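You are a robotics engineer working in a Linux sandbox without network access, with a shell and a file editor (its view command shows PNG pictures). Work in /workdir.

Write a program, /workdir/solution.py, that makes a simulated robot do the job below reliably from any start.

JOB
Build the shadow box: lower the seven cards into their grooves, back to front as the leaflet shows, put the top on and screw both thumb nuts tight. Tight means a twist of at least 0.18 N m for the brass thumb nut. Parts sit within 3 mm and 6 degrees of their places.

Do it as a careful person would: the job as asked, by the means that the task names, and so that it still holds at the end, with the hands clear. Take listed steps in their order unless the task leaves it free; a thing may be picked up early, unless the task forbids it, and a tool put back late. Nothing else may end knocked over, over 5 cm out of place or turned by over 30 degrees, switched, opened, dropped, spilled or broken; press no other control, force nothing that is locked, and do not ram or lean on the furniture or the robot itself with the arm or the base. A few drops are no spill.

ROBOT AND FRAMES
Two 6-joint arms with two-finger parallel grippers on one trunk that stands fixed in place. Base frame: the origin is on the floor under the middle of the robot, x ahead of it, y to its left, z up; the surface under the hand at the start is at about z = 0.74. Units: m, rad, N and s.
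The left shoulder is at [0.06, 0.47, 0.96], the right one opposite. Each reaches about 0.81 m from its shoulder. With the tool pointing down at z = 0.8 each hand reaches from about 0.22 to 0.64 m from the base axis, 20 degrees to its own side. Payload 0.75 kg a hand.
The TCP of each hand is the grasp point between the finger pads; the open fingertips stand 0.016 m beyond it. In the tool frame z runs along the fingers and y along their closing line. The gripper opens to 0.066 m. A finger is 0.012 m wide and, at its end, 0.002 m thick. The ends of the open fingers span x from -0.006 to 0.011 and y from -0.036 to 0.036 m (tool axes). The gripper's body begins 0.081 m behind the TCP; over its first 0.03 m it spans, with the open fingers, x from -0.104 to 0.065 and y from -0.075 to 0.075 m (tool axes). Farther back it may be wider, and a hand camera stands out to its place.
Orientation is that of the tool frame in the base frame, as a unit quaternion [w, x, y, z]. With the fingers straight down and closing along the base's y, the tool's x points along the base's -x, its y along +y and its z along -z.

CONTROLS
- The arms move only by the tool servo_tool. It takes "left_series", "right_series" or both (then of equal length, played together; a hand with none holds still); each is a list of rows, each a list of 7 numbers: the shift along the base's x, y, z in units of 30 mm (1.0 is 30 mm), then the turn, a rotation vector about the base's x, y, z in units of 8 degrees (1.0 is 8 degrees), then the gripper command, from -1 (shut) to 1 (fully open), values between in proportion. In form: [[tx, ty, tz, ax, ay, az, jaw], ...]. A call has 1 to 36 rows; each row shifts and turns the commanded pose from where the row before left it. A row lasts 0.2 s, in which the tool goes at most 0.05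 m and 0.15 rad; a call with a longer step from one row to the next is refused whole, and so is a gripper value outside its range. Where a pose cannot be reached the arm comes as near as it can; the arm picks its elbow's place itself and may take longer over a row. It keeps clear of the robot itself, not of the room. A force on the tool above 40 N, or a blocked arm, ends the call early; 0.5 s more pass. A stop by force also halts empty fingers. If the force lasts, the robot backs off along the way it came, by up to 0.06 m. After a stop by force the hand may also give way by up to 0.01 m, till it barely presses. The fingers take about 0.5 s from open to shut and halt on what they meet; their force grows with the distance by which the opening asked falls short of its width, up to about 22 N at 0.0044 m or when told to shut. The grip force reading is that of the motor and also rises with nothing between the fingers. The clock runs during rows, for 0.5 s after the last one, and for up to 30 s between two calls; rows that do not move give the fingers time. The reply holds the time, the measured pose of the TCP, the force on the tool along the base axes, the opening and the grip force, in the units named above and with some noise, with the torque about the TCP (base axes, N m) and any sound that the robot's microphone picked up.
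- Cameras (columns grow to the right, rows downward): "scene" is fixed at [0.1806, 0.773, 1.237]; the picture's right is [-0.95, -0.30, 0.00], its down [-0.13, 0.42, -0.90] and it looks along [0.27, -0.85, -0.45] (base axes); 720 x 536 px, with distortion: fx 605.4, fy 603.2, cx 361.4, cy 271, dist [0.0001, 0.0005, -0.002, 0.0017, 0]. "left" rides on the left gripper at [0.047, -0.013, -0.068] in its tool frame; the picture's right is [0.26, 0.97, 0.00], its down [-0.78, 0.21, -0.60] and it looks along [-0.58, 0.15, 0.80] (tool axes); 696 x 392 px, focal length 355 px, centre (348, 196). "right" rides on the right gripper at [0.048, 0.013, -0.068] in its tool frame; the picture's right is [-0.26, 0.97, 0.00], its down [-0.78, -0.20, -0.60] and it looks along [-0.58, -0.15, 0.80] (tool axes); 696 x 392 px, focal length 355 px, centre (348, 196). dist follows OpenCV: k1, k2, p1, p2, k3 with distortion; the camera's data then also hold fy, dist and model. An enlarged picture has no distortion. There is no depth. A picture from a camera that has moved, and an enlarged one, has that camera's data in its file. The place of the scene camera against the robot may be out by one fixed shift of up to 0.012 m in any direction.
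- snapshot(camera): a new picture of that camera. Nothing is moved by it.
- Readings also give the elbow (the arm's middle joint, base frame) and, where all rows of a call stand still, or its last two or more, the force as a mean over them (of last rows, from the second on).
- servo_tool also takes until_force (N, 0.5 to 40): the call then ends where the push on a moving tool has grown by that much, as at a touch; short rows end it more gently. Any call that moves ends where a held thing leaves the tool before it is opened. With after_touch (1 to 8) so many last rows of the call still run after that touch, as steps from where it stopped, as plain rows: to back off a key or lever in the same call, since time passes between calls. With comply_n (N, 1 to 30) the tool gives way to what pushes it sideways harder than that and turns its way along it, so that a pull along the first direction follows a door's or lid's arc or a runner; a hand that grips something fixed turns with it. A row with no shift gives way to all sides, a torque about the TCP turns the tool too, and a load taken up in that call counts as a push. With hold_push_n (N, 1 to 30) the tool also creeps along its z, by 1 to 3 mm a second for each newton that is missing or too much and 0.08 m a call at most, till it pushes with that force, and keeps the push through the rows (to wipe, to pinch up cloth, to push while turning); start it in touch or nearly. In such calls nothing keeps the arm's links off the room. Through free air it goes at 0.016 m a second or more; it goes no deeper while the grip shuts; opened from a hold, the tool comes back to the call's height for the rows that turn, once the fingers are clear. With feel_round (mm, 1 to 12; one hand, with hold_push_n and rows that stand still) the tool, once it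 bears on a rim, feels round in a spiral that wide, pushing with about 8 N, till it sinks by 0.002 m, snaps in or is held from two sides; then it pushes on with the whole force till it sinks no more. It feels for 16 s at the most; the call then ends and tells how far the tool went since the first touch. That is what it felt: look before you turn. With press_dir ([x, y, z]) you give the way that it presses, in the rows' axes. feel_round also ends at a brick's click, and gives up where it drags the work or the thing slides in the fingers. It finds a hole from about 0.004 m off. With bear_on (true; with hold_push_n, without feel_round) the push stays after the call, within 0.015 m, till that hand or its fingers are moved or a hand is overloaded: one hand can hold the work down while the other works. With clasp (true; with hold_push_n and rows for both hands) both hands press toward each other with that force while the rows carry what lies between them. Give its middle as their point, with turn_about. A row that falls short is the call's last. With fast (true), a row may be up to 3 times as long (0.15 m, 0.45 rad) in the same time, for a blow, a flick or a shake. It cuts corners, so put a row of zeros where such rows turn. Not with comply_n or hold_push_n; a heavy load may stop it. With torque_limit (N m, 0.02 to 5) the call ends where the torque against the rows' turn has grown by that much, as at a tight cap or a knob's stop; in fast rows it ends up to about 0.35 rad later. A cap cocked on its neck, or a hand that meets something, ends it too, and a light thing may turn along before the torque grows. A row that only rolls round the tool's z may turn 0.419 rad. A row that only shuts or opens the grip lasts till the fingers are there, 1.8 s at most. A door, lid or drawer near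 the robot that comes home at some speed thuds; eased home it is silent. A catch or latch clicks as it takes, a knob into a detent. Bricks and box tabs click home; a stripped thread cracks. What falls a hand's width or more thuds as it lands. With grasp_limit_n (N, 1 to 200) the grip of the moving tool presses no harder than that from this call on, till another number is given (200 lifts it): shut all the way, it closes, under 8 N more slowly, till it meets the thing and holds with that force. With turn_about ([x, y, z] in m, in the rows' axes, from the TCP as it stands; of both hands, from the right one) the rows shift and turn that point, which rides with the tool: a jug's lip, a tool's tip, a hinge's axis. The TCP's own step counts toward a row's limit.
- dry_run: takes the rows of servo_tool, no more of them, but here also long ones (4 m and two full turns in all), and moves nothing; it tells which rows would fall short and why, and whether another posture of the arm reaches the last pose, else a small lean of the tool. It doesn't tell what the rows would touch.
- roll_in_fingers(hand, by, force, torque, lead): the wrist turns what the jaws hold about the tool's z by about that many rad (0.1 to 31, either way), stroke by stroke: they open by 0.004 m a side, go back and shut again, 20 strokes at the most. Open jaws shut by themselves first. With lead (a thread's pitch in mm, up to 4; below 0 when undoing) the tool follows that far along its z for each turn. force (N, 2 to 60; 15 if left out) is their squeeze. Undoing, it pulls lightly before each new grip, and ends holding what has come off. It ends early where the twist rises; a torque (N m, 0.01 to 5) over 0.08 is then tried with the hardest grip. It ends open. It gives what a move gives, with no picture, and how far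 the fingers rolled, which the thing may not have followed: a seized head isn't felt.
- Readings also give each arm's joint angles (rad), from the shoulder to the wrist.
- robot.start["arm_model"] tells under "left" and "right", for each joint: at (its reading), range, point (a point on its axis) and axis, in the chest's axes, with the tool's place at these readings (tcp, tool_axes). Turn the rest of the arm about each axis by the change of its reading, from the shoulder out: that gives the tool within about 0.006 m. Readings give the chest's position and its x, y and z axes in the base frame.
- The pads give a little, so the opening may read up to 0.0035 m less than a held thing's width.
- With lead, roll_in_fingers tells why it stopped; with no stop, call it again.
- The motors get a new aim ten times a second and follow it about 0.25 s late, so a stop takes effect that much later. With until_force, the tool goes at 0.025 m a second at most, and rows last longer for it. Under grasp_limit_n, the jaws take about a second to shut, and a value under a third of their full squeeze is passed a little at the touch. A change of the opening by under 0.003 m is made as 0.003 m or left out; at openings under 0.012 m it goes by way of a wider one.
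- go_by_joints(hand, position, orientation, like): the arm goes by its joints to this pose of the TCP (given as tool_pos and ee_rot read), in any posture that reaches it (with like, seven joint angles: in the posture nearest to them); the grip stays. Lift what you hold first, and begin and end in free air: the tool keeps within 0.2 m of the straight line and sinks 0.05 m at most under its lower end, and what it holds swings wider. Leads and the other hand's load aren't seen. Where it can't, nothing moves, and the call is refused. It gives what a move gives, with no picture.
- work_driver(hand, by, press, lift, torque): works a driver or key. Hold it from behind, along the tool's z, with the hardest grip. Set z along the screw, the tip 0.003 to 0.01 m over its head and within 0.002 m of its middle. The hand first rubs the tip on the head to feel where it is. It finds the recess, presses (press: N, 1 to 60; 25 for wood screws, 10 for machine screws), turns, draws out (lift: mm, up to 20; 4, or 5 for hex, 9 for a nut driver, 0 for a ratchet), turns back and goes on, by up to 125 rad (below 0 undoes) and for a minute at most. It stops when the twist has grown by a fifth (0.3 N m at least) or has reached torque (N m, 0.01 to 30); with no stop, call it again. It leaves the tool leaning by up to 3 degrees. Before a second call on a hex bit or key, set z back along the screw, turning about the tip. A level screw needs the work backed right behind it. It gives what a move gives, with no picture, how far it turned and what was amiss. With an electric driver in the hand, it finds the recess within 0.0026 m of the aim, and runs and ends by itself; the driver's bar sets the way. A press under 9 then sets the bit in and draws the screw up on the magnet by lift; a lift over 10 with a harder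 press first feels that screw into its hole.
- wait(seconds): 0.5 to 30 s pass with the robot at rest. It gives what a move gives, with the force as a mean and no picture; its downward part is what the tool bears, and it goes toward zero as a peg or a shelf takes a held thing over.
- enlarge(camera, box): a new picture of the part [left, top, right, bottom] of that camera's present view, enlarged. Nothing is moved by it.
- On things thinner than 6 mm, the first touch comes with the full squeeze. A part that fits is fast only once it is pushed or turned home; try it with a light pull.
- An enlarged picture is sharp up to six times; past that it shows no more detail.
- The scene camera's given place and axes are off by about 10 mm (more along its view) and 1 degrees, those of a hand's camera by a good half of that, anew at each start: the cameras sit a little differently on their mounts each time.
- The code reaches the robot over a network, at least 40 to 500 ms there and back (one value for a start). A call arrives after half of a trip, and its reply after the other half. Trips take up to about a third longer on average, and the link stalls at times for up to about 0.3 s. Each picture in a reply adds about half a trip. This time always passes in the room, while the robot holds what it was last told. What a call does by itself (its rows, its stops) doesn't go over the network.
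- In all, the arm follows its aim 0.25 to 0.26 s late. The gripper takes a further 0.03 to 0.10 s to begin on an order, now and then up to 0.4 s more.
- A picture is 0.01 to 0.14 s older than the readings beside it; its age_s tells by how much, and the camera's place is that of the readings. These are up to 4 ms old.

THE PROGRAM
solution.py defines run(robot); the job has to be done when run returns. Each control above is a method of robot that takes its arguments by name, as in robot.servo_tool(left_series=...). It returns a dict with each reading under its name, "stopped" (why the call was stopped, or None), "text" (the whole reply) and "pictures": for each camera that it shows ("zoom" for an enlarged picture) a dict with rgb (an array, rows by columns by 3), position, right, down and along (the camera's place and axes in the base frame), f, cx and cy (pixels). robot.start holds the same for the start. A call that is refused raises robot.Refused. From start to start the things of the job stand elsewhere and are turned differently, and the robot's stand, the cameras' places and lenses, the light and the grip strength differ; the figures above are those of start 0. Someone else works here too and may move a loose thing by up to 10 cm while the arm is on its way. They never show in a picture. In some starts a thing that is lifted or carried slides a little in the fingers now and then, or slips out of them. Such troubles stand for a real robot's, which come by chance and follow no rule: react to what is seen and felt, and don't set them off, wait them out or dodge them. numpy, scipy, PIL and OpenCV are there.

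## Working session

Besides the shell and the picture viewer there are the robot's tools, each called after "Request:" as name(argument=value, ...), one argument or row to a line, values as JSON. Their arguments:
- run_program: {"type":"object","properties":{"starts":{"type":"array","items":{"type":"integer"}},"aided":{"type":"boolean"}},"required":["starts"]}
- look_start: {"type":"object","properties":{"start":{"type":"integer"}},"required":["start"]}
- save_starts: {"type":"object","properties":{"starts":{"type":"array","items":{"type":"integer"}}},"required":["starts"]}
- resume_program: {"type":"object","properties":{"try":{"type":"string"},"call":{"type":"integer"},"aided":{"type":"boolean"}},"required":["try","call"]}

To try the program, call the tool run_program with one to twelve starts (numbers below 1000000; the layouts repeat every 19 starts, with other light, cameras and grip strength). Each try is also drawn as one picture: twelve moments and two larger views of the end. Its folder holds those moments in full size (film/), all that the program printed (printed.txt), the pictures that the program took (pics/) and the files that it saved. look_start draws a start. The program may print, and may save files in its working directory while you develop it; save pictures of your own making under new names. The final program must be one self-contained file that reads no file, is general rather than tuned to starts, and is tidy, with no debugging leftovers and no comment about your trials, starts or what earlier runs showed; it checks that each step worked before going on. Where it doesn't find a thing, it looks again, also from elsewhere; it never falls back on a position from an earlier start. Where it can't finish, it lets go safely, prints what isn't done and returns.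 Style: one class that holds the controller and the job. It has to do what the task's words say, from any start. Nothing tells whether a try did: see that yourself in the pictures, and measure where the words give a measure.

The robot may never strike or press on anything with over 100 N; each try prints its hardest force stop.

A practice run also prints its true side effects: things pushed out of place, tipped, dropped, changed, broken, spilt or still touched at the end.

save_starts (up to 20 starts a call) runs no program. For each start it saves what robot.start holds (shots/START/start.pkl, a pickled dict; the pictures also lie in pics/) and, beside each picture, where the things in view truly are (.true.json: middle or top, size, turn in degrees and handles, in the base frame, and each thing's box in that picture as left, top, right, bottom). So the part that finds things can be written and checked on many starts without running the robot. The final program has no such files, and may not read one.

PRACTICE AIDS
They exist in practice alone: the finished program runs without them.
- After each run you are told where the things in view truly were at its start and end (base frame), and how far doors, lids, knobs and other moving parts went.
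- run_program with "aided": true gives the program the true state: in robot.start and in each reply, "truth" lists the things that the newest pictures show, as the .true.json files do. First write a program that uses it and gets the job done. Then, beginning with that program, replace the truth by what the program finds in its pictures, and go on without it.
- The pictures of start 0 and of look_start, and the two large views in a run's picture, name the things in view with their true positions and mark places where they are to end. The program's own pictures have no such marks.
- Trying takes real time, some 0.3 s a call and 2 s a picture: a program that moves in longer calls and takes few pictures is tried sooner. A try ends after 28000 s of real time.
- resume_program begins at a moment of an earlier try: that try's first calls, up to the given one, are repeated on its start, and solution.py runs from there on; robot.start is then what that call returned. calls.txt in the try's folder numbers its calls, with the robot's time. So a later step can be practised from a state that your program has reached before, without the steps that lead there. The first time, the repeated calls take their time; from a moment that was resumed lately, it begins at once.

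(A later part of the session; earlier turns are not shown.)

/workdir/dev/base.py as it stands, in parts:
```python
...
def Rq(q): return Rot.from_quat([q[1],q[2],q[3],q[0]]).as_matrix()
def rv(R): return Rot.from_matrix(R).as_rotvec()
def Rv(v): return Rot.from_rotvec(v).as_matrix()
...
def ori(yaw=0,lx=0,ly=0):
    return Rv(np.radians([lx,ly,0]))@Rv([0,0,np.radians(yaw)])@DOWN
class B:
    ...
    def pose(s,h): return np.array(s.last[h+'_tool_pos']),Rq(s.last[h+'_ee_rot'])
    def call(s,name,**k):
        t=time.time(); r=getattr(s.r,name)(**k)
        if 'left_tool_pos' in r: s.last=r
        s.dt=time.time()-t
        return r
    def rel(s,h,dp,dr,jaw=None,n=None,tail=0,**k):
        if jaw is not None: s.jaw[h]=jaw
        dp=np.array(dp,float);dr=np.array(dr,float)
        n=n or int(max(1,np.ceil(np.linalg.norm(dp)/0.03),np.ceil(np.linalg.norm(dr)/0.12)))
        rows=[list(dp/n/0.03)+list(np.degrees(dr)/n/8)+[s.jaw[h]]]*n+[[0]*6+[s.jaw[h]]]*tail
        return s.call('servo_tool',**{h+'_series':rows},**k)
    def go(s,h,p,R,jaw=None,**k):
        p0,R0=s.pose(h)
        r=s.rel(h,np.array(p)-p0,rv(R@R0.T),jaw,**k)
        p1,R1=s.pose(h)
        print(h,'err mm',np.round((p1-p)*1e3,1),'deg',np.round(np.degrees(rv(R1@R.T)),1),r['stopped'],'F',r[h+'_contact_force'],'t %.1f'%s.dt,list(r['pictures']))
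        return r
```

View /workdir/pics/a.png

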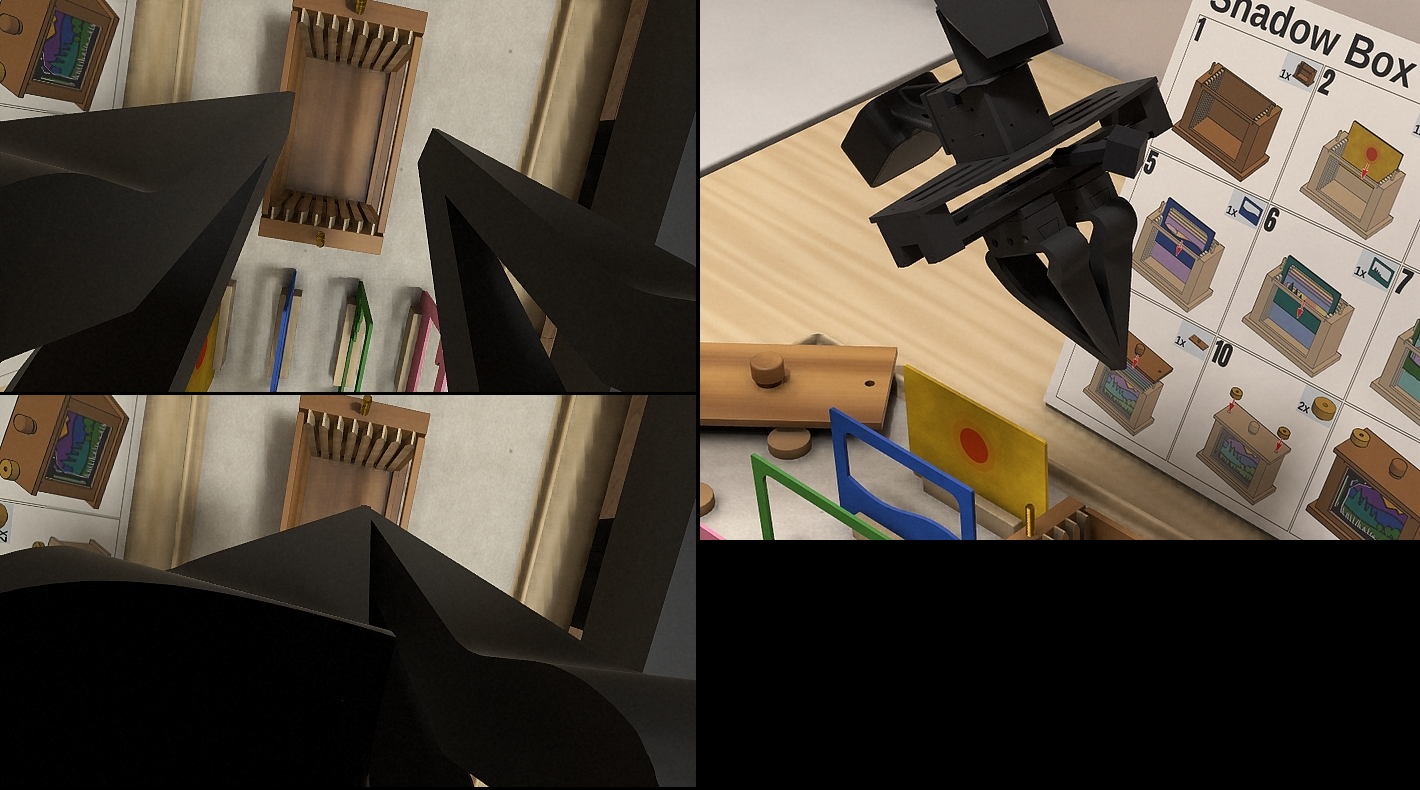

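```bash
cd /workdir; cat >> dev/base.py <<'E'

class Arm:
    def __init__(s,m,chest):
        k=[0,1,3,4,5,6]
        s.at=np.array(m['at'])[k]; s.rng=np.array(m['range'])[k]
        s.pt=np.array(m['point'])[k]+chest; s.ax=np.array(m['axis'])[k]; s.ax/=np.linalg.norm(s.ax,axis=1)[:,None]
        s.tcp=np.array(m['tcp'])+chest; s.R=Rot.from_matrix(np.array(m['tool_axes']).T).as_matrix()
    def fk(s,q):
        R=np.eye(3);t=np.zeros(3);A=[];P=[]
        for i in range(6):
            A.append(R@s.ax[i]);P.append(R@s.pt[i]+t)
            Q=Rv(s.ax[i]*(q[i]-s.at[i])); t=R@(s.pt[i]-Q@s.pt[i])+t; R=R@Q
        p=R@s.tcp+t;A=np.array(A);P=np.array(P)
        return p,R@s.R,np.vstack([np.cross(A,p-P).T,A.T])
    def ik(s,p,R,q):
        q=np.array(q,float)
        for i in range(60):
            p0,R0,J=s.fk(q); e=np.r_[p-p0,rv(R@R0.T)]
            if np.abs(e).max()<1e-6: break
            d=np.linalg.solve(J.T@J+1e-5*np.eye(6),J.T@e); q+=d/max(1,np.abs(d).max()/0.3)
        return q
E
cat > solution.py <<'E'
import sys; sys.path.insert(0,'/workdir/dev')
from base import *
def run(robot):
    b=B(robot); h='left'
    A=Arm(robot.start['arm_model'][h],np.array([0,0,.96]))
    K=[0,1,3,4,5,6]
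    pc,Rc=b.pose(h); log=[]
    def step(p,R,tag,**k):
        nonlocal pc,Rc
        r=b.rel(h,p-pc,rv(R@Rc.T),**k); pc,Rc=np.array(p),R
        pm,Rm=b.pose(h); q=np.array(r[h+'_joint angles'])[K]
        qc=A.ik(pc,Rc,q); qm=A.ik(pm,Rm,q)
        log.append((tag,qc,qm,q,pc,pm,r[h+'_contact_force'],r['time_s']))
        print(tag,'qc',np.round(qc*1e3).astype(int),'qm-qc',np.round((qm-qc)*1e3,1),'dp',np.round((pm-pc)*1e3,1),r[h+'_contact_force'])
    step(np.array([0.40,0.05,0.96]),ori(90,-28),'go')
    step(pc,Rc,'still'); step(pc,Rc,'still')
    q0=A.ik(pc,Rc,np.array(b.last[h+'_joint angles'])[K])
    for j in range(6):
        for d in (2,4,6,10,20,18,16,14,10,0):
            q=q0.copy(); q[j]+=d*1e-3
            p,R,_=A.fk(q); step(p,R,f'j{j} {d:3d}')
    pickle.dump(log,open('log.pkl','wb'))
E
```

```text
(no output)
```

Request:
run_program(
  starts=[18],
)

```text
start 18: the program ran to its end; ended at 55 s after 63 calls; force stops 0; side effects: none; picture: runs/005_start18/film.png
truly, at the start (base frame, m): black tree card middle [0.36, -0.18, 0.787], turned -90.0 degrees; green meadow card middle [0.355, 0.195, 0.787], turned -90.0 degrees; teal pine wood card middle [0.48, -0.18, 0.787], turned -90.0 degrees; blue hill card middle [0.415, 0.195, 0.787], turned -90.0 degrees; purple mountain card middle [0.42, -0.18, 0.787], turned -90.0 degrees; pink cloud card middle [0.295, 0.195, 0.787], turned -90.0 degrees; yellow sun card middle [0.475, 0.195, 0.787], turned -90.0 degrees; oak top with a knob middle [0.465, 0.379, 0.767], turned 130.0 degrees; brass thumb nut middle [0.455, -0.3, 0.751], turned 90.0 degrees; brass thumb nut middle [0.385, -0.3, 0.751], turned 90.0 degrees; grooved oak frame middle [0.399, 0.01, 0.802], turned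 -90.0 degrees; shadow box project tray middle [0.38, 0.01, 0.75], turned -90.0 degrees; shadow box leaflet middle [0.674, 0.031, 0.873], turned -92.0 degrees
truly, at the end (base frame, m): black tree card middle [0.36, -0.18, 0.787], turned -90.0 degrees; green meadow card middle [0.355, 0.195, 0.787], turned -90.0 degrees; teal pine wood card middle [0.48, -0.18, 0.787], turned -90.0 degrees; blue hill card middle [0.415, 0.195, 0.787], turned -90.0 degrees; purple mountain card middle [0.42, -0.18, 0.787], turned -90.0 degrees; pink cloud card middle [0.295, 0.195, 0.787], turned -90.0 degrees; yellow sun card middle [0.475, 0.195, 0.787], turned -90.0 degrees; oak top with a knob middle [0.465, 0.379, 0.767], turned 130.0 degrees; brass thumb nut middle [0.455, -0.3, 0.751], turned 90.0 degrees; brass thumb nut middle [0.385, -0.3, 0.751], turned 90.0 degrees; grooved oak frame middle [0.399, 0.01, 0.802], turned -90.0 degrees; shadow box project tray middle [0.38, 0.01, 0.75], turned -90.0 degrees; shadow box leaflet middle [0.674, 0.031, 0.873], turned -92.0 degrees
0.9 -7.7] [3.1, -2.5, -0.7]
j4   2 qc [ 765  432 1379  410 1019 2172] qm-qc [  9.9  17.8 -15.3 -37.3  17.7  42.8] dp [-0.7  0.5 -7.4] [7.7, -7.5, 0.1]
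j4   4 qc [ 765  432 1379  410 1021 2172] qm-qc [  9.9  17.7 -15.5 -37.4  16.   42.9] dp [-0.3  0.3 -7.2] [6.6, -5.5, 0.0]
j4   6 qc [ 765  432 1379  410 1023 2172] qm-qc [  9.9  17.6 -15.7 -37.4  14.3  43. ] dp [-0.   0.1 -7. ] [0.0, -0.3, -2.8]
j4  10 qc [ 765  432 1379  410 1027 2172] qm-qc [  9.7  18.3 -16.5 -36.9  23.7  39.3] dp [-1.4  1.  -7.5] [-2.2, 2.4, -4.2]
j4  20 qc [ 765  432 1379  410 1037 2172] qm-qc [  9.6  17.9 -16.3 -36.9  13.9  39.2] dp [ 0.3  0.1 -6.9] [6.8, -7.3, 0.5]
j4  18 qc [ 765  432 1379  410 1035 2172] qm-qc [  9.6  17.4 -15.5 -36.8  15.6  39.1] dp [-0.1  0.4 -7. ] [7.2, -7.4, 0.6]
j4  16 qc [ 765  432 1379  410 1033 2172] qm-qc [  9.6  17.  -14.7 -36.8  17.3  39. ] dp [-0.6  0.7 -7.1] [7.1, -6.8, 0.8]
j4  14 qc [ 765  432 1379  410 1031 2172] qm-qc [  9.6  16.9 -14.9 -36.8  19.6  39.1] dp [-0.9  0.9 -7.1] [3.2, -3.4, -0.4]
j4  10 qc [ 765  432 1379  410 1027 2172] qm-qc [  9.6  16.7 -15.3 -37.   24.2  39.3] dp [-1.6  1.3 -7.1] [-2.2, 1.2, -2.8]
j4   0 qc [ 765  432 1379  410 1017 2172] qm-qc [  9.8  16.5 -16.1 -43.3  27.8  44. ] dp [-1.5  2.2 -7.3] [3.6, -4.2, 0.2]
j5   2 qc [ 765  432 1379  410 1017 2174] qm-qc [  9.8  16.5 -16.4 -39.3  20.7  37.7] dp [-0.7  0.9 -6.6] [6.5, -6.0, 1.3]
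j5   4 qc [ 765  432 1379  410 1017 2176] qm-qc [ 10.2  16.9 -17.8 -41.3  21.9  45.9] dp [-0.6  0.9 -6.5] [-2.8, 2.5, -2.6]
j5   6 qc [ 765  432 1379  410 1017 2178] qm-qc [ 10.3  16.9 -18.8 -41.6  22.8  44.5] dp [-0.6  0.8 -6.2] [-1.2, 0.6, -3.7]
j5  10 qc [ 765  432 1379  410 1017 2182] qm-qc [ 10.   16.5 -17.8 -41.3  22.4  39.9] dp [-0.6  1.  -6.3] [3.5, -3.5, -0.7]
j5  20 qc [ 765  432 1379  410 1017 2192] qm-qc [  9.9  15.5 -15.8 -40.2  20.2  37.5] dp [-0.7  1.  -6.3] [4.8, -3.8, 1.0]
j5  18 qc [ 765  432 1379  410 1017 2190] qm-qc [  9.9  16.3 -17.8 -40.7  22.8  41.8] dp [-0.7  1.  -6.2] [4.8, -4.5, -0.6]
j5  16 qc [ 765  432 1379  410 1017 2188] qm-qc [  9.9  16.3 -17.8 -40.7  22.8  43.8] dp [-0.7  1.  -6.2] [0.9, -1.2, -1.1]
j5  14 qc [ 765  432 1379  410 1017 2186] qm-qc [  9.9  16.1 -18.2 -40.8  23.3  46.1] dp [-0.7  1.  -6. ] [0.5, -1.2, -2.1]
j5  10 qc [ 765  432 1379  410 1017 2182] qm-qc [ 10.   16.2 -18.7 -40.1  25.2  43. ] dp [-1.   1.  -5.9] [-1.5, 1.6, -4.1]
j5   0 qc [ 765  432 1379  410 1017 2172] qm-qc [ 10.   14.9 -16.7 -43.2  23.1  47.9] dp [-0.7  1.5 -6. ] [-1.6, 1.1, -3.7]
```

```bash
cd /workdir; cat runs/005*/printed.txt | sed 's/  */ /g' | cut -c1-150
```

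```text
go qc [ 765 432 1379 410 1017 2172] qm-qc [ 9.9 33. -22.4 -39.4 29.7 32.5] dp [ -1.2 0.9 -13.8] [10.8, -10.7, 0.7]
still qc [ 765 432 1379 410 1017 2172] qm-qc [ 9. 32. -20. -36.8 27. 31.3] dp [ -1.1 1. -13.8] [11.2, -11.5, -0.3]
still qc [ 765 432 1379 410 1017 2172] qm-qc [ 8.8 31.6 -19.8 -36.8 27.2 31.2] dp [ -1.1 1.1 -13.7] [10.3, -8.9, 0.5]
j0 2 qc [ 767 432 1379 410 1017 2172] qm-qc [ 6.9 30.7 -18.5 -37.1 25.9 35.4] dp [ -0.3 1.9 -13.6] [9.7, -8.8, -0.7]
j0 4 qc [ 769 432 1379 410 1017 2172] qm-qc [ 4.9 30.7 -18.7 -37.1 26.2 35.5] dp [ 0.6 2.6 -13.5] [11.2, -8.7, -0.1]
j0 6 qc [ 771 432 1379 410 1017 2172] qm-qc [ 4. 31.1 -20.5 -38.5 28.5 40.7] dp [ 1. 2.9 -13.3] [4.6, -4.8, -2.4]
j0 10 qc [ 775 432 1379 410 1017 2172] qm-qc [ 8.1 29.7 -19.5 -44.2 24.9 43.2] dp [ 0.3 2.1 -13.1] [9.4, -8.2, -0.2]
j0 20 qc [ 785 432 1379 410 1017 2172] qm-qc [ 4.3 29.1 -18.7 -42.4 23.9 41.3] dp [ 1.8 3.1 -12.9] [10.0, -9.6, 0.1]
j0 18 qc [ 783 432 1379 410 1017 2172] qm-qc [ 5.9 28. -16.4 -39.4 21.3 39. ] dp [ 0.8 2.4 -12.8] [4.1, -3.3, -3.0]
j0 16 qc [ 781 432 1379 410 1017 2172] qm-qc [ 8.8 28.1 -18.1 -42.4 22.6 40.1] dp [ -0. 1.6 -12.5] [3.5, -4.1, -2.0]
j0 14 qc [ 779 432 1379 410 1017 2172] qm-qc [ 10.4 27.4 -18. -39.3 21.9 37. ] dp [ -0.9 0.6 -11.9] [2.1, -3.5, -2.8]
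j0 10 qc [ 775 432 1379 410 1017 2172] qm-qc [ 11.3 27.2 -18. -38.8 22.1 38.1] dp [ -1.4 0.3 -11.8] [5.8, -6.2, -1.9]
j0 0 qc [ 765 432 1379 410 1017 2172] qm-qc [ 12.7 26.8 -17.6 -40. 21.2 40. ] dp [ -1.8 -0.1 -11.8] [0.2, -1.4, -4.4]
j1 2 qc [ 765 434 1379 410 1017 2172] qm-qc [ 11.4 24.9 -18.4 -39.8 22.4 38.9] dp [ -1.3 0.3 -10.5] [5.0, -5.9, -1.0]
j1 4 qc [ 765 436 1379 410 1017 2172] qm-qc [ 11.2 22.6 -18.2 -39.7 22.6 38.8] dp [-1.3 0.4 -9.4] [7.2, -7.4, 0.3]
j1 6 qc [ 765 438 1379 410 1017 2172] qm-qc [ 10.5 20.2 -18.1 -38.8 21.2 36. ] dp [-0.9 0.4 -8. ] [8.1, -8.2, 0.4]
j1 10 qc [ 765 442 1379 410 1017 2172] qm-qc [ 10.7 15.7 -17.6 -39.7 20.2 42.2] dp [-0.8 0.4 -5.7] [4.7, -4.4, 0.5]
j1 20 qc [ 765 452 1379 410 1017 2172] qm-qc [ 10.5 6.3 -18.7 -39.4 21.6 37.9] dp [-0.7 0.3 -0.4] [4.7, -4.6, 0.7]
j1 18 qc [ 765 450 1379 410 1017 2172] qm-qc [ 10.4 7.7 -17.3 -39.2 21. 37.4] dp [-0.8 0.5 -1.6] [3.5, -4.1, 0.1]
j1 16 qc [ 765 448 1379 410 1017 2172] qm-qc [ 10.3 10. -17.8 -39.5 23.1 38. ] dp [-1.1 0.8 -2.7] [-3.3, 1.4, -1.3]
j1 14 qc [ 765 446 1379 410 1017 2172] qm-qc [ 10.9 12.1 -18.5 -40.2 25.3 39.3] dp [-1.5 0.8 -3.8] [-2.8, 1.8, -2.1]
j1 10 qc [ 765 442 1379 410 1017 2172] qm-qc [ 11.3 15. -16.7 -40.9 23.5 45.3] dp [-1.6 0.9 -5.9] [4.0, -4.4, 0.3]
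j1 0 qc [ 765 432 1379 410 1017 2172] qm-qc [ 10. 25.4 -17.3 -38. 25. 40.2] dp [ -1.5 1. -11.2] [3.6, -3.5, -2.6]
j2 2 qc [ 765 432 1381 410 1017 2172] qm-qc [ 10. 25.3 -19.7 -38.1 25.5 40.5] dp [ -1.1 0.7 -10.3] [5.4, -5.7, -0.8]
j2 4 qc [ 765 432 1383 410 1017 2172] qm-qc [ 10. 25.1 -22.1 -38.2 26. 40.7] dp [-0.8 0.3 -9.4] [5.1, -4.8, -0.4]
j2 6 qc [ 765 432 1385 410 1017 2172] qm-qc [ 10.7 24.7 -22.2 -40.7 26. 42.2] dp [-0.8 0.4 -9.3] [9.6, -9.0, 0.4]
j2 10 qc [ 765 432 1389 410 1017 2172] qm-qc [ 10.6 23.2 -19. -39.4 20.7 39.6] dp [-0.6 0.3 -9.2] [9.1, -9.5, 1.3]
j2 20 qc [ 765 432 1399 410 1017 2172] qm-qc [ 9.8 24.4 -24.2 -37.1 23.9 36. ] dp [-0.1 -0.3 -8. ] [3.8, -3.5, -2.0]
j2 18 qc [ 765 432 1397 410 1017 2172] qm-qc [ 10. 24.1 -22.1 -37.6 25.9 36.9] dp [-0.8 0.3 -8.7] [0.1, 0.0, -3.9]
j2 16 qc [ 765 432 1395 410 1017 2172] qm-qc [ 10. 24.3 -21.4 -38.2 26.4 40.3] dp [-1. 0.5 -9.1] [5.0, -5.5, -1.4]
j2 14 qc [ 765 432 1393 410 1017 2172] qm-qc [ 9.8 22.8 -16.9 -37.1 23.7 37.5] dp [-1.4 1. -9.7] [3.8, -3.4, -1.1]
j2 10 qc [ 765 432 1389 410 1017 2172] qm-qc [ 10. 22.5 -16.5 -40.8 24.6 44.4] dp [-1.3 1.5 -9.9] [-3.0, 3.3, -3.7]
j2 0 qc [ 765 432 1379 410 1017 2172] qm-qc [ 10.3 22.6 -14.9 -43. 26.6 42.9] dp [ -1.8 2.1 -10.9] [-1.8, 1.7, -4.6]
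j3 2 qc [ 765 432 1379 412 1017 2172] qm-qc [ 10.2 21. -13.3 -44.3 22.7 41.8] dp [ -1.3 2.1 -10.5] [-2.1, 2.7, -4.7]
j3 4 qc [ 765 432 1379 414 1017 2172] qm-qc [ 9.9 21.2 -14.9 -46.5 24.2 42.1] dp [ -0.9 2.4 -10.3] [-3.7, 3.3, -2.9]
j3 6 qc [ 765 432 1379 416 1017 2172] qm-qc [ 9.2 21.5 -16.4 -46.3 25.8 41. ] dp [ -0.6 2.5 -10. ] [1.0, -0.9, -3.7]
j3 10 qc [ 765 432 1379 420 1017 2172] qm-qc [ 10.2 22.3 -18.4 -46.7 26.3 45.3] dp [-0.7 1.9 -9.8] [4.3, -3.8, -0.4]
j3 20 qc [ 765 432 1379 430 1017 2172] qm-qc [ 10. 21.2 -17.4 -47.8 25. 44.2] dp [-0.6 2.2 -9.6] [1.5, -1.4, -2.1]
j3 18 qc [ 765 432 1379 428 1017 2172] qm-qc [ 10. 21. -18. -46. 25.9 44.6] dp [-0.8 1.9 -9.2] [1.5, -0.9, -2.1]
j3 16 qc [ 765 432 1379 426 1017 2172] qm-qc [ 9.2 19.8 -15.8 -40.4 23.1 41.8] dp [-1. 1.6 -8.9] [1.4, -2.1, -3.0]
j3 14 qc [ 765 432 1379 424 1017 2172] qm-qc [ 10. 18.6 -15.3 -41.5 23.2 45.4] dp [-1.3 1.5 -8.4] [1.2, -1.9, -2.2]
j3 10 qc [ 765 432 1379 420 1017 2172] qm-qc [ 9.8 19.9 -18. -41.8 24.5 44.4] dp [-0.8 1.3 -8.3] [1.9, -1.2, -2.2]
j3 0 qc [ 765 432 1379 410 1017 2172] qm-qc [ 10. 19.3 -18.1 -38.3 25.1 43. ] dp [-1.3 0.9 -7.7] [3.1, -2.5, -0.7]
j4 2 qc [ 765 432 1379 410 1019 2172] qm-qc [ 9.9 17.8 -15.3 -37.3 17.7 42.8] dp [-0.7 0.5 -7.4] [7.7, -7.5, 0.1]
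j4 4 qc [ 765 432 1379 410 1021 2172] qm-qc [ 9.9 17.7 -15.5 -37.4 16. 42.9] dp [-0.3 0.3 -7.2] [6.6, -5.5, 0.0]
j4 6 qc [ 765 432 1379 410 1023 2172] qm-qc [ 9.9 17.6 -15.7 -37.4 14.3 43. ] dp [-0. 0.1 -7. ] [0.0, -0.3, -2.8]
j4 10 qc [ 765 432 1379 410 1027 2172] qm-qc [ 9.7 18.3 -16.5 -36.9 23.7 39.3] dp [-1.4 1. -7.5] [-2.2, 2.4, -4.2]
j4 20 qc [ 765 432 1379 410 1037 2172] qm-qc [ 9.6 17.9 -16.3 -36.9 13.9 39.2] dp [ 0.3 0.1 -6.9] [6.8, -7.3, 0.5]
j4 18 qc [ 765 432 1379 410 1035 2172] qm-qc [ 9.6 17.4 -15.5 -36.8 15.6 39.1] dp [-0.1 0.4 -7. ] [7.2, -7.4, 0.6]
j4 16 qc [ 765 432 1379 410 1033 2172] qm-qc [ 9.6 17. -14.7 -36.8 17.3 39. ] dp [-0.6 0.7 -7.1] [7.1, -6.8, 0.8]
j4 14 qc [ 765 432 1379 410 1031 2172] qm-qc [ 9.6 16.9 -14.9 -36.8 19.6 39.1] dp [-0.9 0.9 -7.1] [3.2, -3.4, -0.4]
j4 10 qc [ 765 432 1379 410 1027 2172] qm-qc [ 9.6 16.7 -15.3 -37. 24.2 39.3] dp [-1.6 1.3 -7.1] [-2.2, 1.2, -2.8]
j4 0 qc [ 765 432 1379 410 1017 2172] qm-qc [ 9.8 16.5 -16.1 -43.3 27.8 44. ] dp [-1.5 2.2 -7.3] [3.6, -4.2, 0.2]
j5 2 qc [ 765 432 1379 410 1017 2174] qm-qc [ 9.8 16.5 -16.4 -39.3 20.7 37.7] dp [-0.7 0.9 -6.6] [6.5, -6.0, 1.3]
j5 4 qc [ 765 432 1379 410 1017 2176] qm-qc [ 10.2 16.9 -17.8 -41.3 21.9 45.9] dp [-0.6 0.9 -6.5] [-2.8, 2.5, -2.6]
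j5 6 qc [ 765 432 1379 410 1017 2178] qm-qc [ 10.3 16.9 -18.8 -41.6 22.8 44.5] dp [-0.6 0.8 -6.2] [-1.2, 0.6, -3.7]
j5 10 qc [ 765 432 1379 410 1017 2182] qm-qc [ 10. 16.5 -17.8 -41.3 22.4 39.9] dp [-0.6 1. -6.3] [3.5, -3.5, -0.7]
j5 20 qc [ 765 432 1379 410 1017 2192] qm-qc [ 9.9 15.5 -15.8 -40.2 20.2 37.5] dp [-0.7 1. -6.3] [4.8, -3.8, 1.0]
j5 18 qc [ 765 432 1379 410 1017 2190] qm-qc [ 9.9 16.3 -17.8 -40.7 22.8 41.8] dp [-0.7 1. -6.2] [4.8, -4.5, -0.6]
j5 16 qc [ 765 432 1379 410 1017 2188] qm-qc [ 9.9 16.3 -17.8 -40.7 22.8 43.8] dp [-0.7 1. -6.2] [0.9, -1.2, -1.1]
j5 14 qc [ 765 432 1379 410 1017 2186] qm-qc [ 9.9 16.1 -18.2 -40.8 23.3 46.1] dp [-0.7 1. -6. ] [0.5, -1.2, -2.1]
j5 10 qc [ 765 432 1379 410 1017 2182] qm-qc [ 10. 16.2 -18.7 -40.1 25.2 43. ] dp [-1. 1. -5.9] [-1.5, 1.6, -4.1]
j5 0 qc [ 765 432 1379 410 1017 2172] qm-qc [ 10. 14.9 -16.7 -43.2 23.1 47.9] dp [-0.7 1.5 -6. ] [-1.6, 1.1, -3.7]
```

```bash
cd /workdir; cat >> dev/base.py <<'E'

def cam_mount(start,h):
    p=start['pictures'][h]; R=Rq(start[h+'_ee_rot']); t=np.array(start[h+'_tool_pos'])
    return R.T@(p['position']-t), R.T@np.array([p['right'],p['down'],p['along']]).T
def look_pose(start,h,T,az,el,dist):
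    """camera looks at T, toward azimuth az (deg), el deg below the horizon"""
    c,C=cam_mount(start,h); a=C[:,2]
    az0=np.degrees(np.arctan2(a[1],-a[0]))
    az=np.radians(az);el=np.radians(el)
    d=np.array([np.cos(az)*np.cos(el),np.sin(az)*np.cos(el),-np.sin(el)])
    r=np.array([-np.sin(az),np.cos(az),0])
    y=np.array([0,1.,0]); y=y-a*(a@y); y/=np.linalg.norm(y)
    R=np.array([d,r,np.cross(d,r)]).T@np.array([a,y,np.cross(a,y)])
    return np.array(T)-d*dist-R@c,R
E
cat > solution.py <<'E'
import sys; sys.path.insert(0,'/workdir/dev')
from base import *
def run(robot):
    b=B(robot)
    T=np.array([0.399,0.01,0.82])
    b.go('left',[0.3,0.3,1.05],ori(0))
    b.go('right',[0.3,-0.3,1.05],ori(0))
    for h,sg in (('right',1),('left',-1)):
        for az,el,d in ((45,35,0.25),(85,30,0.25),(85,60,0.24),(0,45,0.24),(0,75,0.24),(45,55,0.22)):
            p,R=look_pose(robot.start,h,T,az*sg,el,d)
            b.go(h,p,R); b.go(h,p,R)
            print(np.round(p,3))
            b.call('snapshot',camera=h)
            b.call('enlarge',camera=h,box=[188,76,508,316])
        b.go(h,[0.3,-0.3*sg,1.05],ori(0))
E
```

```text
(no output)
```

Request:
run_program(
  starts=[18],
)

```text
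start 18: the program ran to its end; ended at 50 s after 52 calls; force stops 0; side effects: none; picture: runs/006_start18/film.png
truly, at the start (base frame, m): black tree card middle [0.36, -0.18, 0.787], turned -90.0 degrees; green meadow card middle [0.355, 0.195, 0.787], turned -90.0 degrees; teal pine wood card middle [0.48, -0.18, 0.787], turned -90.0 degrees; blue hill card middle [0.415, 0.195, 0.787], turned -90.0 degrees; purple mountain card middle [0.42, -0.18, 0.787], turned -90.0 degrees; pink cloud card middle [0.295, 0.195, 0.787], turned -90.0 degrees; yellow sun card middle [0.475, 0.195, 0.787], turned -90.0 degrees; oak top with a knob middle [0.465, 0.379, 0.767], turned 130.0 degrees; brass thumb nut middle [0.455, -0.3, 0.751], turned 90.0 degrees; brass thumb nut middle [0.385, -0.3, 0.751], turned 90.0 degrees; grooved oak frame middle [0.399, 0.01, 0.802], turned -90.0 degrees; shadow box project tray middle [0.38, 0.01, 0.75], turned -90.0 degrees; shadow box leaflet middle [0.674, 0.031, 0.873], turned -92.0 degrees
truly, at the end (base frame, m): black tree card middle [0.36, -0.18, 0.787], turned -90.0 degrees; green meadow card middle [0.355, 0.195, 0.787], turned -90.0 degrees; teal pine wood card middle [0.48, -0.18, 0.787], turned -90.0 degrees; blue hill card middle [0.415, 0.195, 0.787], turned -90.0 degrees; purple mountain card middle [0.42, -0.18, 0.787], turned -90.0 degrees; pink cloud card middle [0.295, 0.195, 0.787], turned -90.0 degrees; yellow sun card middle [0.475, 0.195, 0.787], turned -90.0 degrees; oak top with a knob middle [0.465, 0.379, 0.767], turned 130.0 degrees; brass thumb nut middle [0.455, -0.3, 0.751], turned 90.0 degrees; brass thumb nut middle [0.385, -0.3, 0.751], turned 90.0 degrees; grooved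 oak frame middle [0.399, 0.01, 0.802], turned -90.0 degrees; shadow box project tray middle [0.38, 0.01, 0.75], turned -90.0 degrees
0.3 -0.2] None F [8.4, 5.6, 4.3] t 2.0 []
right err mm [-6.6 -9.3  0.9] deg [ 0.4  0.  -0.2] None F [-5.8, -8.7, 0.4] t 1.5 []
right err mm [ 0.   3.1 -0.3] deg [ 0.4 -0.1  0.2] None F [-5.0, -9.7, -1.2] t 1.4 []
[ 0.302 -0.087  0.916]
right err mm [-3.3  3.4 -1.9] deg [0.1 0.9 0.1] None F [-9.1, -6.9, -0.2] t 1.4 []
right err mm [ 0.2 -0.  -1.8] deg [-0.1  0.3  0.3] None F [-5.6, -4.1, 0.7] t 0.5 []
[ 0.386 -0.135  0.903]
right err mm [ 5.  -0.8  1.3] deg [ 0.6 -0.2  0.6] None F [-12.2, -13.9, -4.0] t 1.1 []
right err mm [2.  1.  1.3] deg [-0.1 -0.3  0. ] None F [2.9, 1.9, 2.8] t 1.4 []
[ 0.392 -0.069  0.956]
right err mm [ -0.2  -0.4 -15.9] deg [-2.7  0.8 -0.1] None F [6.5, 15.3, 0.2] t 2.7 []
right err mm [-0.7  0.7 -2.8] deg [-0.4 -0.1 -0.3] None F [7.0, 16.3, 0.1] t 0.9 []
[0.287 0.01  0.931]
right err mm [-10.6   1.7  11.8] deg [ 1.4 -4.9 -1.1] None F [-9.1, -11.0, -3.6] t 1.9 []
right err mm [-8.7 -0.1  8. ] deg [ 1.3 -3.8 -0.9] None F [-6.4, -9.0, -1.0] t 1.1 []
[0.358 0.01  0.972]
right err mm [ -0.1  -3.2 -15.5] deg [-1.5  2.4  0. ] None F [11.4, 14.6, 0.8] t 2.7 []
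right err mm [-0.5  0.4 -2.7] deg [-0.3  0.   0.1] None F [5.7, 5.9, -3.5] t 2.2 []
[ 0.343 -0.046  0.932]
right err mm [ 2.9  7.7 16.3] deg [-0.7 -2.1  1. ] None F [6.4, 6.2, 3.3] t 2.9 []
left err mm [-2.8  7.8  4.2] deg [-0.3  0.6  0.2] None F [-5.0, 7.2, -0.1] t 2.7 []
left err mm [-0.7 -1.2 -1.3] deg [-0.3  0.  -0.3] None F [-4.5, 8.0, -0.3] t 2.1 []
[0.302 0.108 0.914]
left err mm [-1.7 -3.6  0.8] deg [-0.2  0.4  0.3] None F [-10.3, 4.4, -1.1] t 2.2 []
left err mm [ 0.9 -0.7  0.1] deg [-0.4  0.2 -0.5] None F [-8.3, 4.1, 1.2] t 1.2 []
[0.388 0.155 0.902]
left err mm [ 3.   1.8 -1.3] deg [ 0.   0.  -0.1] None F [-10.8, 13.8, -2.7] t 2.2 []
left err mm [ 0.5 -0.2  0.2] deg [0.3 0.1 0. ] None F [-3.1, 5.4, -0.1] t 1.8 []
[0.393 0.09  0.955]
left err mm [  0.    0.3 -16.2] deg [3.  0.6 0.1] None F [6.5, -13.2, -0.1] t 3.7 []
left err mm [-0.7 -0.8 -2.1] deg [ 0.5 -0.2  0.2] None F [6.2, -13.9, 0.1] t 0.9 []
[0.287 0.011 0.93 ]
left err mm [ 0.1 -1.3 16.6] deg [-1.8 -1.1  1.5] None F [-13.3, 14.5, -4.9] t 1.8 []
left err mm [-0.9  0.1  1.3] deg [-0.1  0.5 -0. ] None F [-12.4, 14.9, -4.2] t 0.7 []
[0.357 0.011 0.971]
left err mm [  0.8   1.8 -16.7] deg [1.5 1.7 0. ] None F [10.3, -12.2, -0.8] t 2.8 []
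left err mm [ 0.5 -0.  -1.8] deg [ 0.1  0.2 -0.2] None F [6.2, -6.6, -3.0] t 2.0 []
[0.343 0.067 0.931]
left err mm [ 2.3 -6.1 15.2] deg [ 0.6 -1.7 -1.3] None F [7.4, -5.7, 3.4] t 3.2 []
```

```bash
cd /workdir; cat > dev/mont.py <<'E'
import sys,glob
from PIL import Image,ImageDraw
def mont(fs,out,cols=3,w=600):
    ims=[Image.open(f).convert('RGB') for f in fs]
    h=max(int(i.height*w/i.width) for i in ims)
    W=Image.new('RGB',(w*min(cols,len(ims)),h*((len(ims)+cols-1)//cols)))
    for k,(i,f) in enumerate(zip(ims,fs)):
        i=i.resize((w,int(i.height*w/i.width)),Image.LANCZOS); ImageDraw.Draw(i).text((3,3),f.split('/')[-1],fill=(255,255,0)); W.paste(i,(w*(k%cols),h*(k//cols)))
    W.save(out)
if __name__=='__main__': mont(sys.argv[3:],'/workdir/pics/a.png',int(sys.argv[1]),int(sys.argv[2]))
E
python3 dev/mont.py 4 480 runs/006*/pics/*zoom.png; cat runs/006*/pics/*zoom.json | head -c 300
```

```text
{"position": [0.2542, -0.133, 0.9619], "right": [-0.612, 0.7716, 0.1739], "down": [0.5414, 0.2484, 0.8033], "along": [0.5765, 0.5857, -0.5697], "f": 579.5, "cx": 348.0, "cy": 196.0, "age_s": 0.027}{"position": [0.3816, -0.207, 0.9425], "right": [-0.9654, 0.1843, 0.1845], "down": [0.2514, 0.4712, 0.8
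```

View /workdir/pics/a.png

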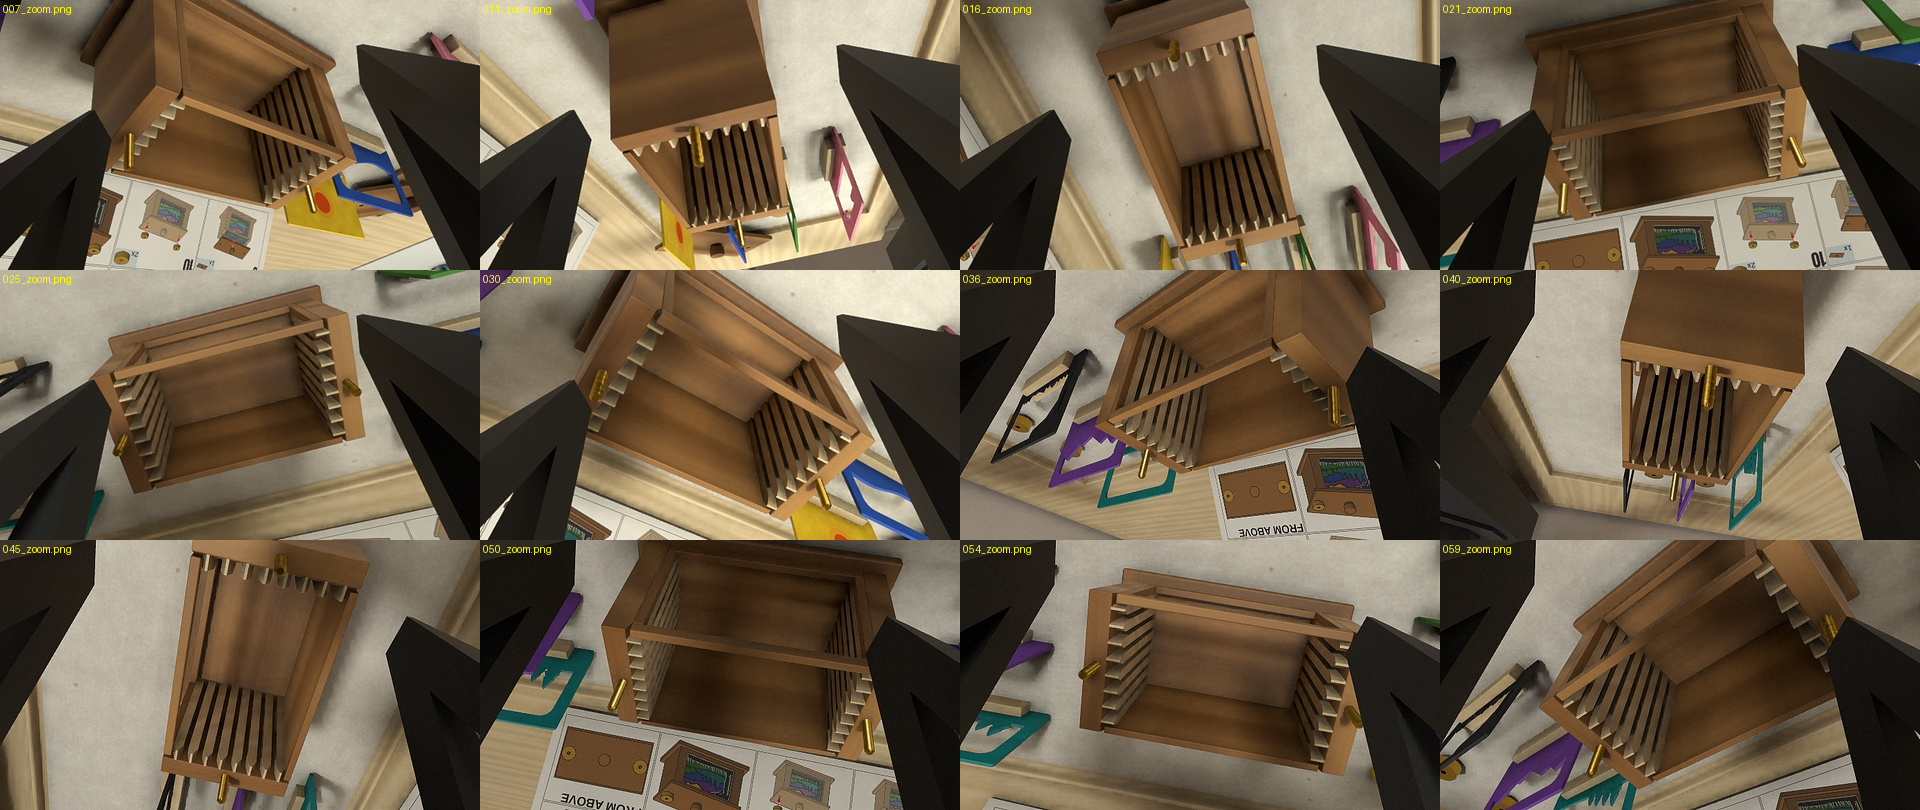

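```bash
cd /workdir; cat > t.py <<'E'
import sys; sys.path.insert(0,'dev')
from base import *
import cv2
acc={'left':0,'right':0}
for s in range(19):
    st=pickle.load(open(f'shots/{s}/start.pkl','rb'))
    o=[]
    for h in ('left','right'):
        c,C=cam_mount(st,h)
        o.append(f"{np.round(c*1e3,1)} {np.round(C[:,2],3)} {np.round(C[:,0],3)}")
        g=st['pictures'][h]['rgb'].max(2)
        acc[h]=acc[h]+(g<70)/19
    if s<8: print(s,*o)
cv2.imwrite('pics/a.png',np.hstack([acc['left'],acc['right']])*255)
E
python3 t.py
```

```text
0 [ 48.7 -13.  -67.5] [-0.575  0.154  0.804] [ 0.258  0.966 -0.001] [ 47.7  12.7 -66.5] [-0.577 -0.152  0.803] [-0.255  0.967  0.   ]
1 [ 47.2 -13.9 -67.2] [-0.577  0.153  0.802] [ 0.256  0.967 -0.   ] [ 47.5  12.5 -66.6] [-0.577 -0.152  0.803] [-0.255  0.967 -0.   ]
2 [ 48.7 -13.7 -67.2] [-0.578  0.153  0.802] [ 0.255  0.967 -0.001] [ 47.2  12.6 -66.6] [-0.576 -0.153  0.803] [-0.257  0.966 -0.001]
3 [ 46.4 -11.6 -67.5] [-0.577  0.153  0.803] [0.257 0.967 0.   ] [ 47.1  12.6 -66.5] [-0.577 -0.152  0.803] [-0.256  0.967 -0.001]
4 [ 47.2 -11.3 -67.8] [-0.576  0.153  0.803] [ 0.256  0.967 -0.001] [ 47.3  12.7 -66.7] [-0.577 -0.153  0.802] [-0.255  0.967  0.001]
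5 [ 45.6 -12.8 -67.5] [-0.577  0.153  0.803] [0.257 0.966 0.001] [ 47.4  12.4 -66.5] [-0.577 -0.153  0.802] [-0.256  0.967  0.001]
6 [ 47.6 -14.1 -67.4] [-0.577  0.154  0.802] [ 0.257  0.966 -0.001] [ 47.8  12.5 -66.6] [-0.577 -0.152  0.802] [-0.254  0.967  0.001]
7 [ 47.5 -11.1 -67.5] [-0.576  0.155  0.803] [ 0.257  0.966 -0.001] [ 47.4  12.5 -66.6] [-0.576 -0.151  0.803] [-0.255  0.967 -0.001][ WARN:0@0.365] global loadsave.cpp:1063 imwrite_ Unsupported depth image for selected encoder is fallbacked to CV_8U.
```

View /workdir/pics/a.png

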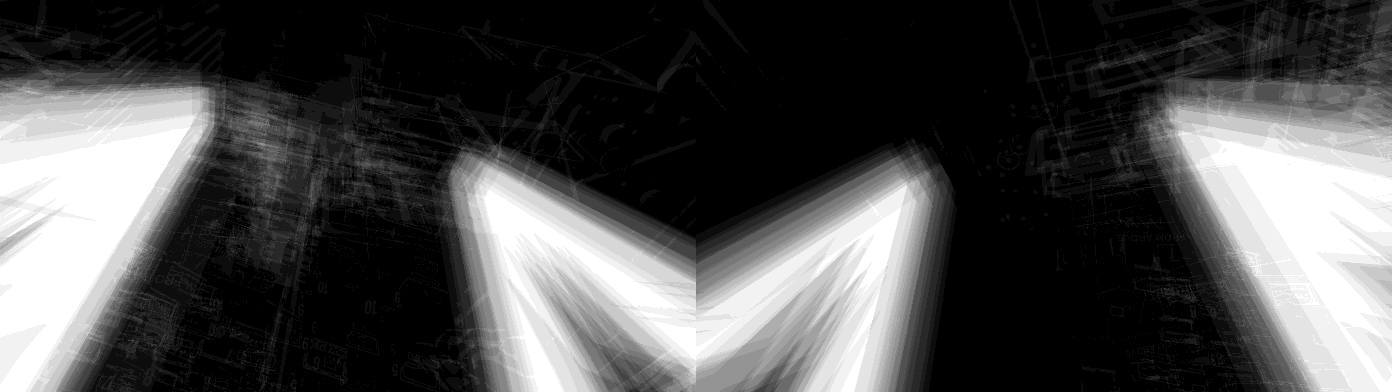

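```bash
cd /workdir; cat > solution.py <<'E'
import sys; sys.path.insert(0,'/workdir/dev')
from base import *
def proj(p,X):
    d=np.array(X)-p['position']; z=d@p['along']
    return np.array([p['cx']+p['f']*(d@p['right'])/z,p['cy']+p['f']*(d@p['down'])/z])
def run(robot):
    b=B(robot)
    b.go('left',[0.3,0.45,1.05],ori(0))
    b.go('right',[0.3,-0.45,1.05],ori(0))
    sc=robot.start['pictures']['scene']
    for t in robot.start['truth']:
        if 'shadow' in t['name']: continue
        u=proj(sc,t['centre']); w=80 if 'frame' in t['name'] else 66
        b.call('enlarge',camera='scene',box=[int(u[0]-w),int(u[1]-w*.75),int(u[0]+w),int(u[1]+w*.75)]); print(t['name'])
    F=[np.array(t['centre']) for t in robot.start['truth'] if 'frame' in t['name']][0]
    for h,sg in (('right',1),('left',-1)):
        p,R=look_pose(robot.start,h,F+[0,0.055*sg,0.035],75*sg,35,0.2)
        b.go(h,p,R); b.go(h,p,R)
        b.call('snapshot',camera=h)
        b.call('enlarge',camera=h,box=[248,126,448,266])
        b.go(h,[0.3,-0.3*sg,1.05],ori(0))
E
```

```text
(no output)
```

Request:
run_program(
  starts=[7],
  aided=true,
)

```text
start 7: the program ran to its end; ended at 30 s after 23 calls; force stops 0; side effects: none; picture: runs/007_start7/film.png
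truly, at the start (base frame, m): black tree card middle [0.41, -0.18, 0.787], turned -90.0 degrees; green meadow card middle [0.405, 0.195, 0.787], turned -90.0 degrees; teal pine wood card middle [0.53, -0.18, 0.787], turned -90.0 degrees; blue hill card middle [0.465, 0.195, 0.787], turned -90.0 degrees; purple mountain card middle [0.47, -0.18, 0.787], turned -90.0 degrees; pink cloud card middle [0.345, 0.195, 0.787], turned -90.0 degrees; yellow sun card middle [0.525, 0.195, 0.787], turned -90.0 degrees; oak top with a knob middle [0.379, 0.382, 0.765], turned 44.0 degrees; brass thumb nut middle [0.505, -0.3, 0.751], turned 90.0 degrees; brass thumb nut middle [0.435, -0.3, 0.751], turned 90.0 degrees; grooved oak frame middle [0.45, 0.01, 0.802], turned -90.0 degrees; shadow box project tray middle [0.43, 0.01, 0.75], turned -90.0 degrees
truly, at the end (base frame, m): black tree card middle [0.41, -0.18, 0.787], turned -90.0 degrees; green meadow card middle [0.405, 0.195, 0.787], turned -90.0 degrees; teal pine wood card middle [0.53, -0.18, 0.787], turned -90.0 degrees; blue hill card middle [0.465, 0.195, 0.787], turned -90.0 degrees; purple mountain card middle [0.47, -0.18, 0.787], turned -90.0 degrees; pink cloud card middle [0.345, 0.195, 0.787], turned -90.0 degrees; yellow sun card middle [0.525, 0.195, 0.787], turned -90.0 degrees; oak top with a knob middle [0.379, 0.382, 0.765], turned 44.0 degrees; brass thumb nut middle [0.505, -0.3, 0.751], turned 90.0 degrees; brass thumb nut middle [0.435, -0.3, 0.751], turned 90.0 degrees; grooved oak frame middle [0.45, 0.01, 0.802], turned -90.0 degrees; shadow box project tray middle [0.43, 0.01, 0.75], turned -90.0 degrees
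left err mm [ 2.8 -2.   5.7] deg [-0.6  0.2 -0.1] None F [8.6, -0.7, 3.1] t 4.3 []
right err mm [2.1 1.1 3. ] deg [0.1 0.5 0. ] None F [7.8, 1.5, 3.6] t 3.0 []
black tree card
green meadow card
teal pine wood card
blue hill card
purple mountain card
pink cloud card
yellow sun card
oak top with a knob
brass thumb nut
brass thumb nut
grooved oak frame
right err mm [-2.5 -6.9 -5.7] deg [ 0.3  0.8 -0.4] None F [-9.8, -10.1, -1.2] t 3.9 []
right err mm [0.2 1.2 0.6] deg [ 0.4 -0.1  0.2] None F [-11.3, -12.2, -0.8] t 2.5 []
right err mm [2.3 8.8 1.1] deg [-0.9  0.2  1.1] None F [7.9, 5.4, 2.3] t 4.5 []
left err mm [-2.3  5.6 -2.9] deg [-0.1  0.4  0.3] None F [-11.4, 10.8, -1.3] t 5.0 []
left err mm [ 0.9 -1.1 -0.3] deg [-0.   0.2 -0.2] None F [-11.8, 11.9, -1.3] t 1.3 []
left err mm [ 1.5 -7.3  0.1] deg [ 1.1  0.  -0.7] None F [8.4, -5.5, 2.5] t 4.4 []
```

```bash
cd /workdir; ls runs/007*/pics/*.png | tr '\n' ' '; python3 dev/mont.py 2 900 $(ls runs/007*/pics/*zoom.png | tail -2)
```

```text
runs/007_start7/pics/000_left.png runs/007_start7/pics/000_right.png runs/007_start7/pics/000_scene.png runs/007_start7/pics/004_zoom.png runs/007_start7/pics/005_zoom.png runs/007_start7/pics/006_zoom.png runs/007_start7/pics/007_zoom.png runs/007_start7/pics/008_zoom.png runs/007_start7/pics/009_zoom.png runs/007_start7/pics/010_zoom.png runs/007_start7/pics/011_zoom.png runs/007_start7/pics/012_zoom.png runs/007_start7/pics/013_zoom.png runs/007_start7/pics/014_zoom.png runs/007_start7/pics/018_right.png runs/007_start7/pics/019_zoom.png runs/007_start7/pics/024_left.png runs/007_start7/pics/026_zoom.png 
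```

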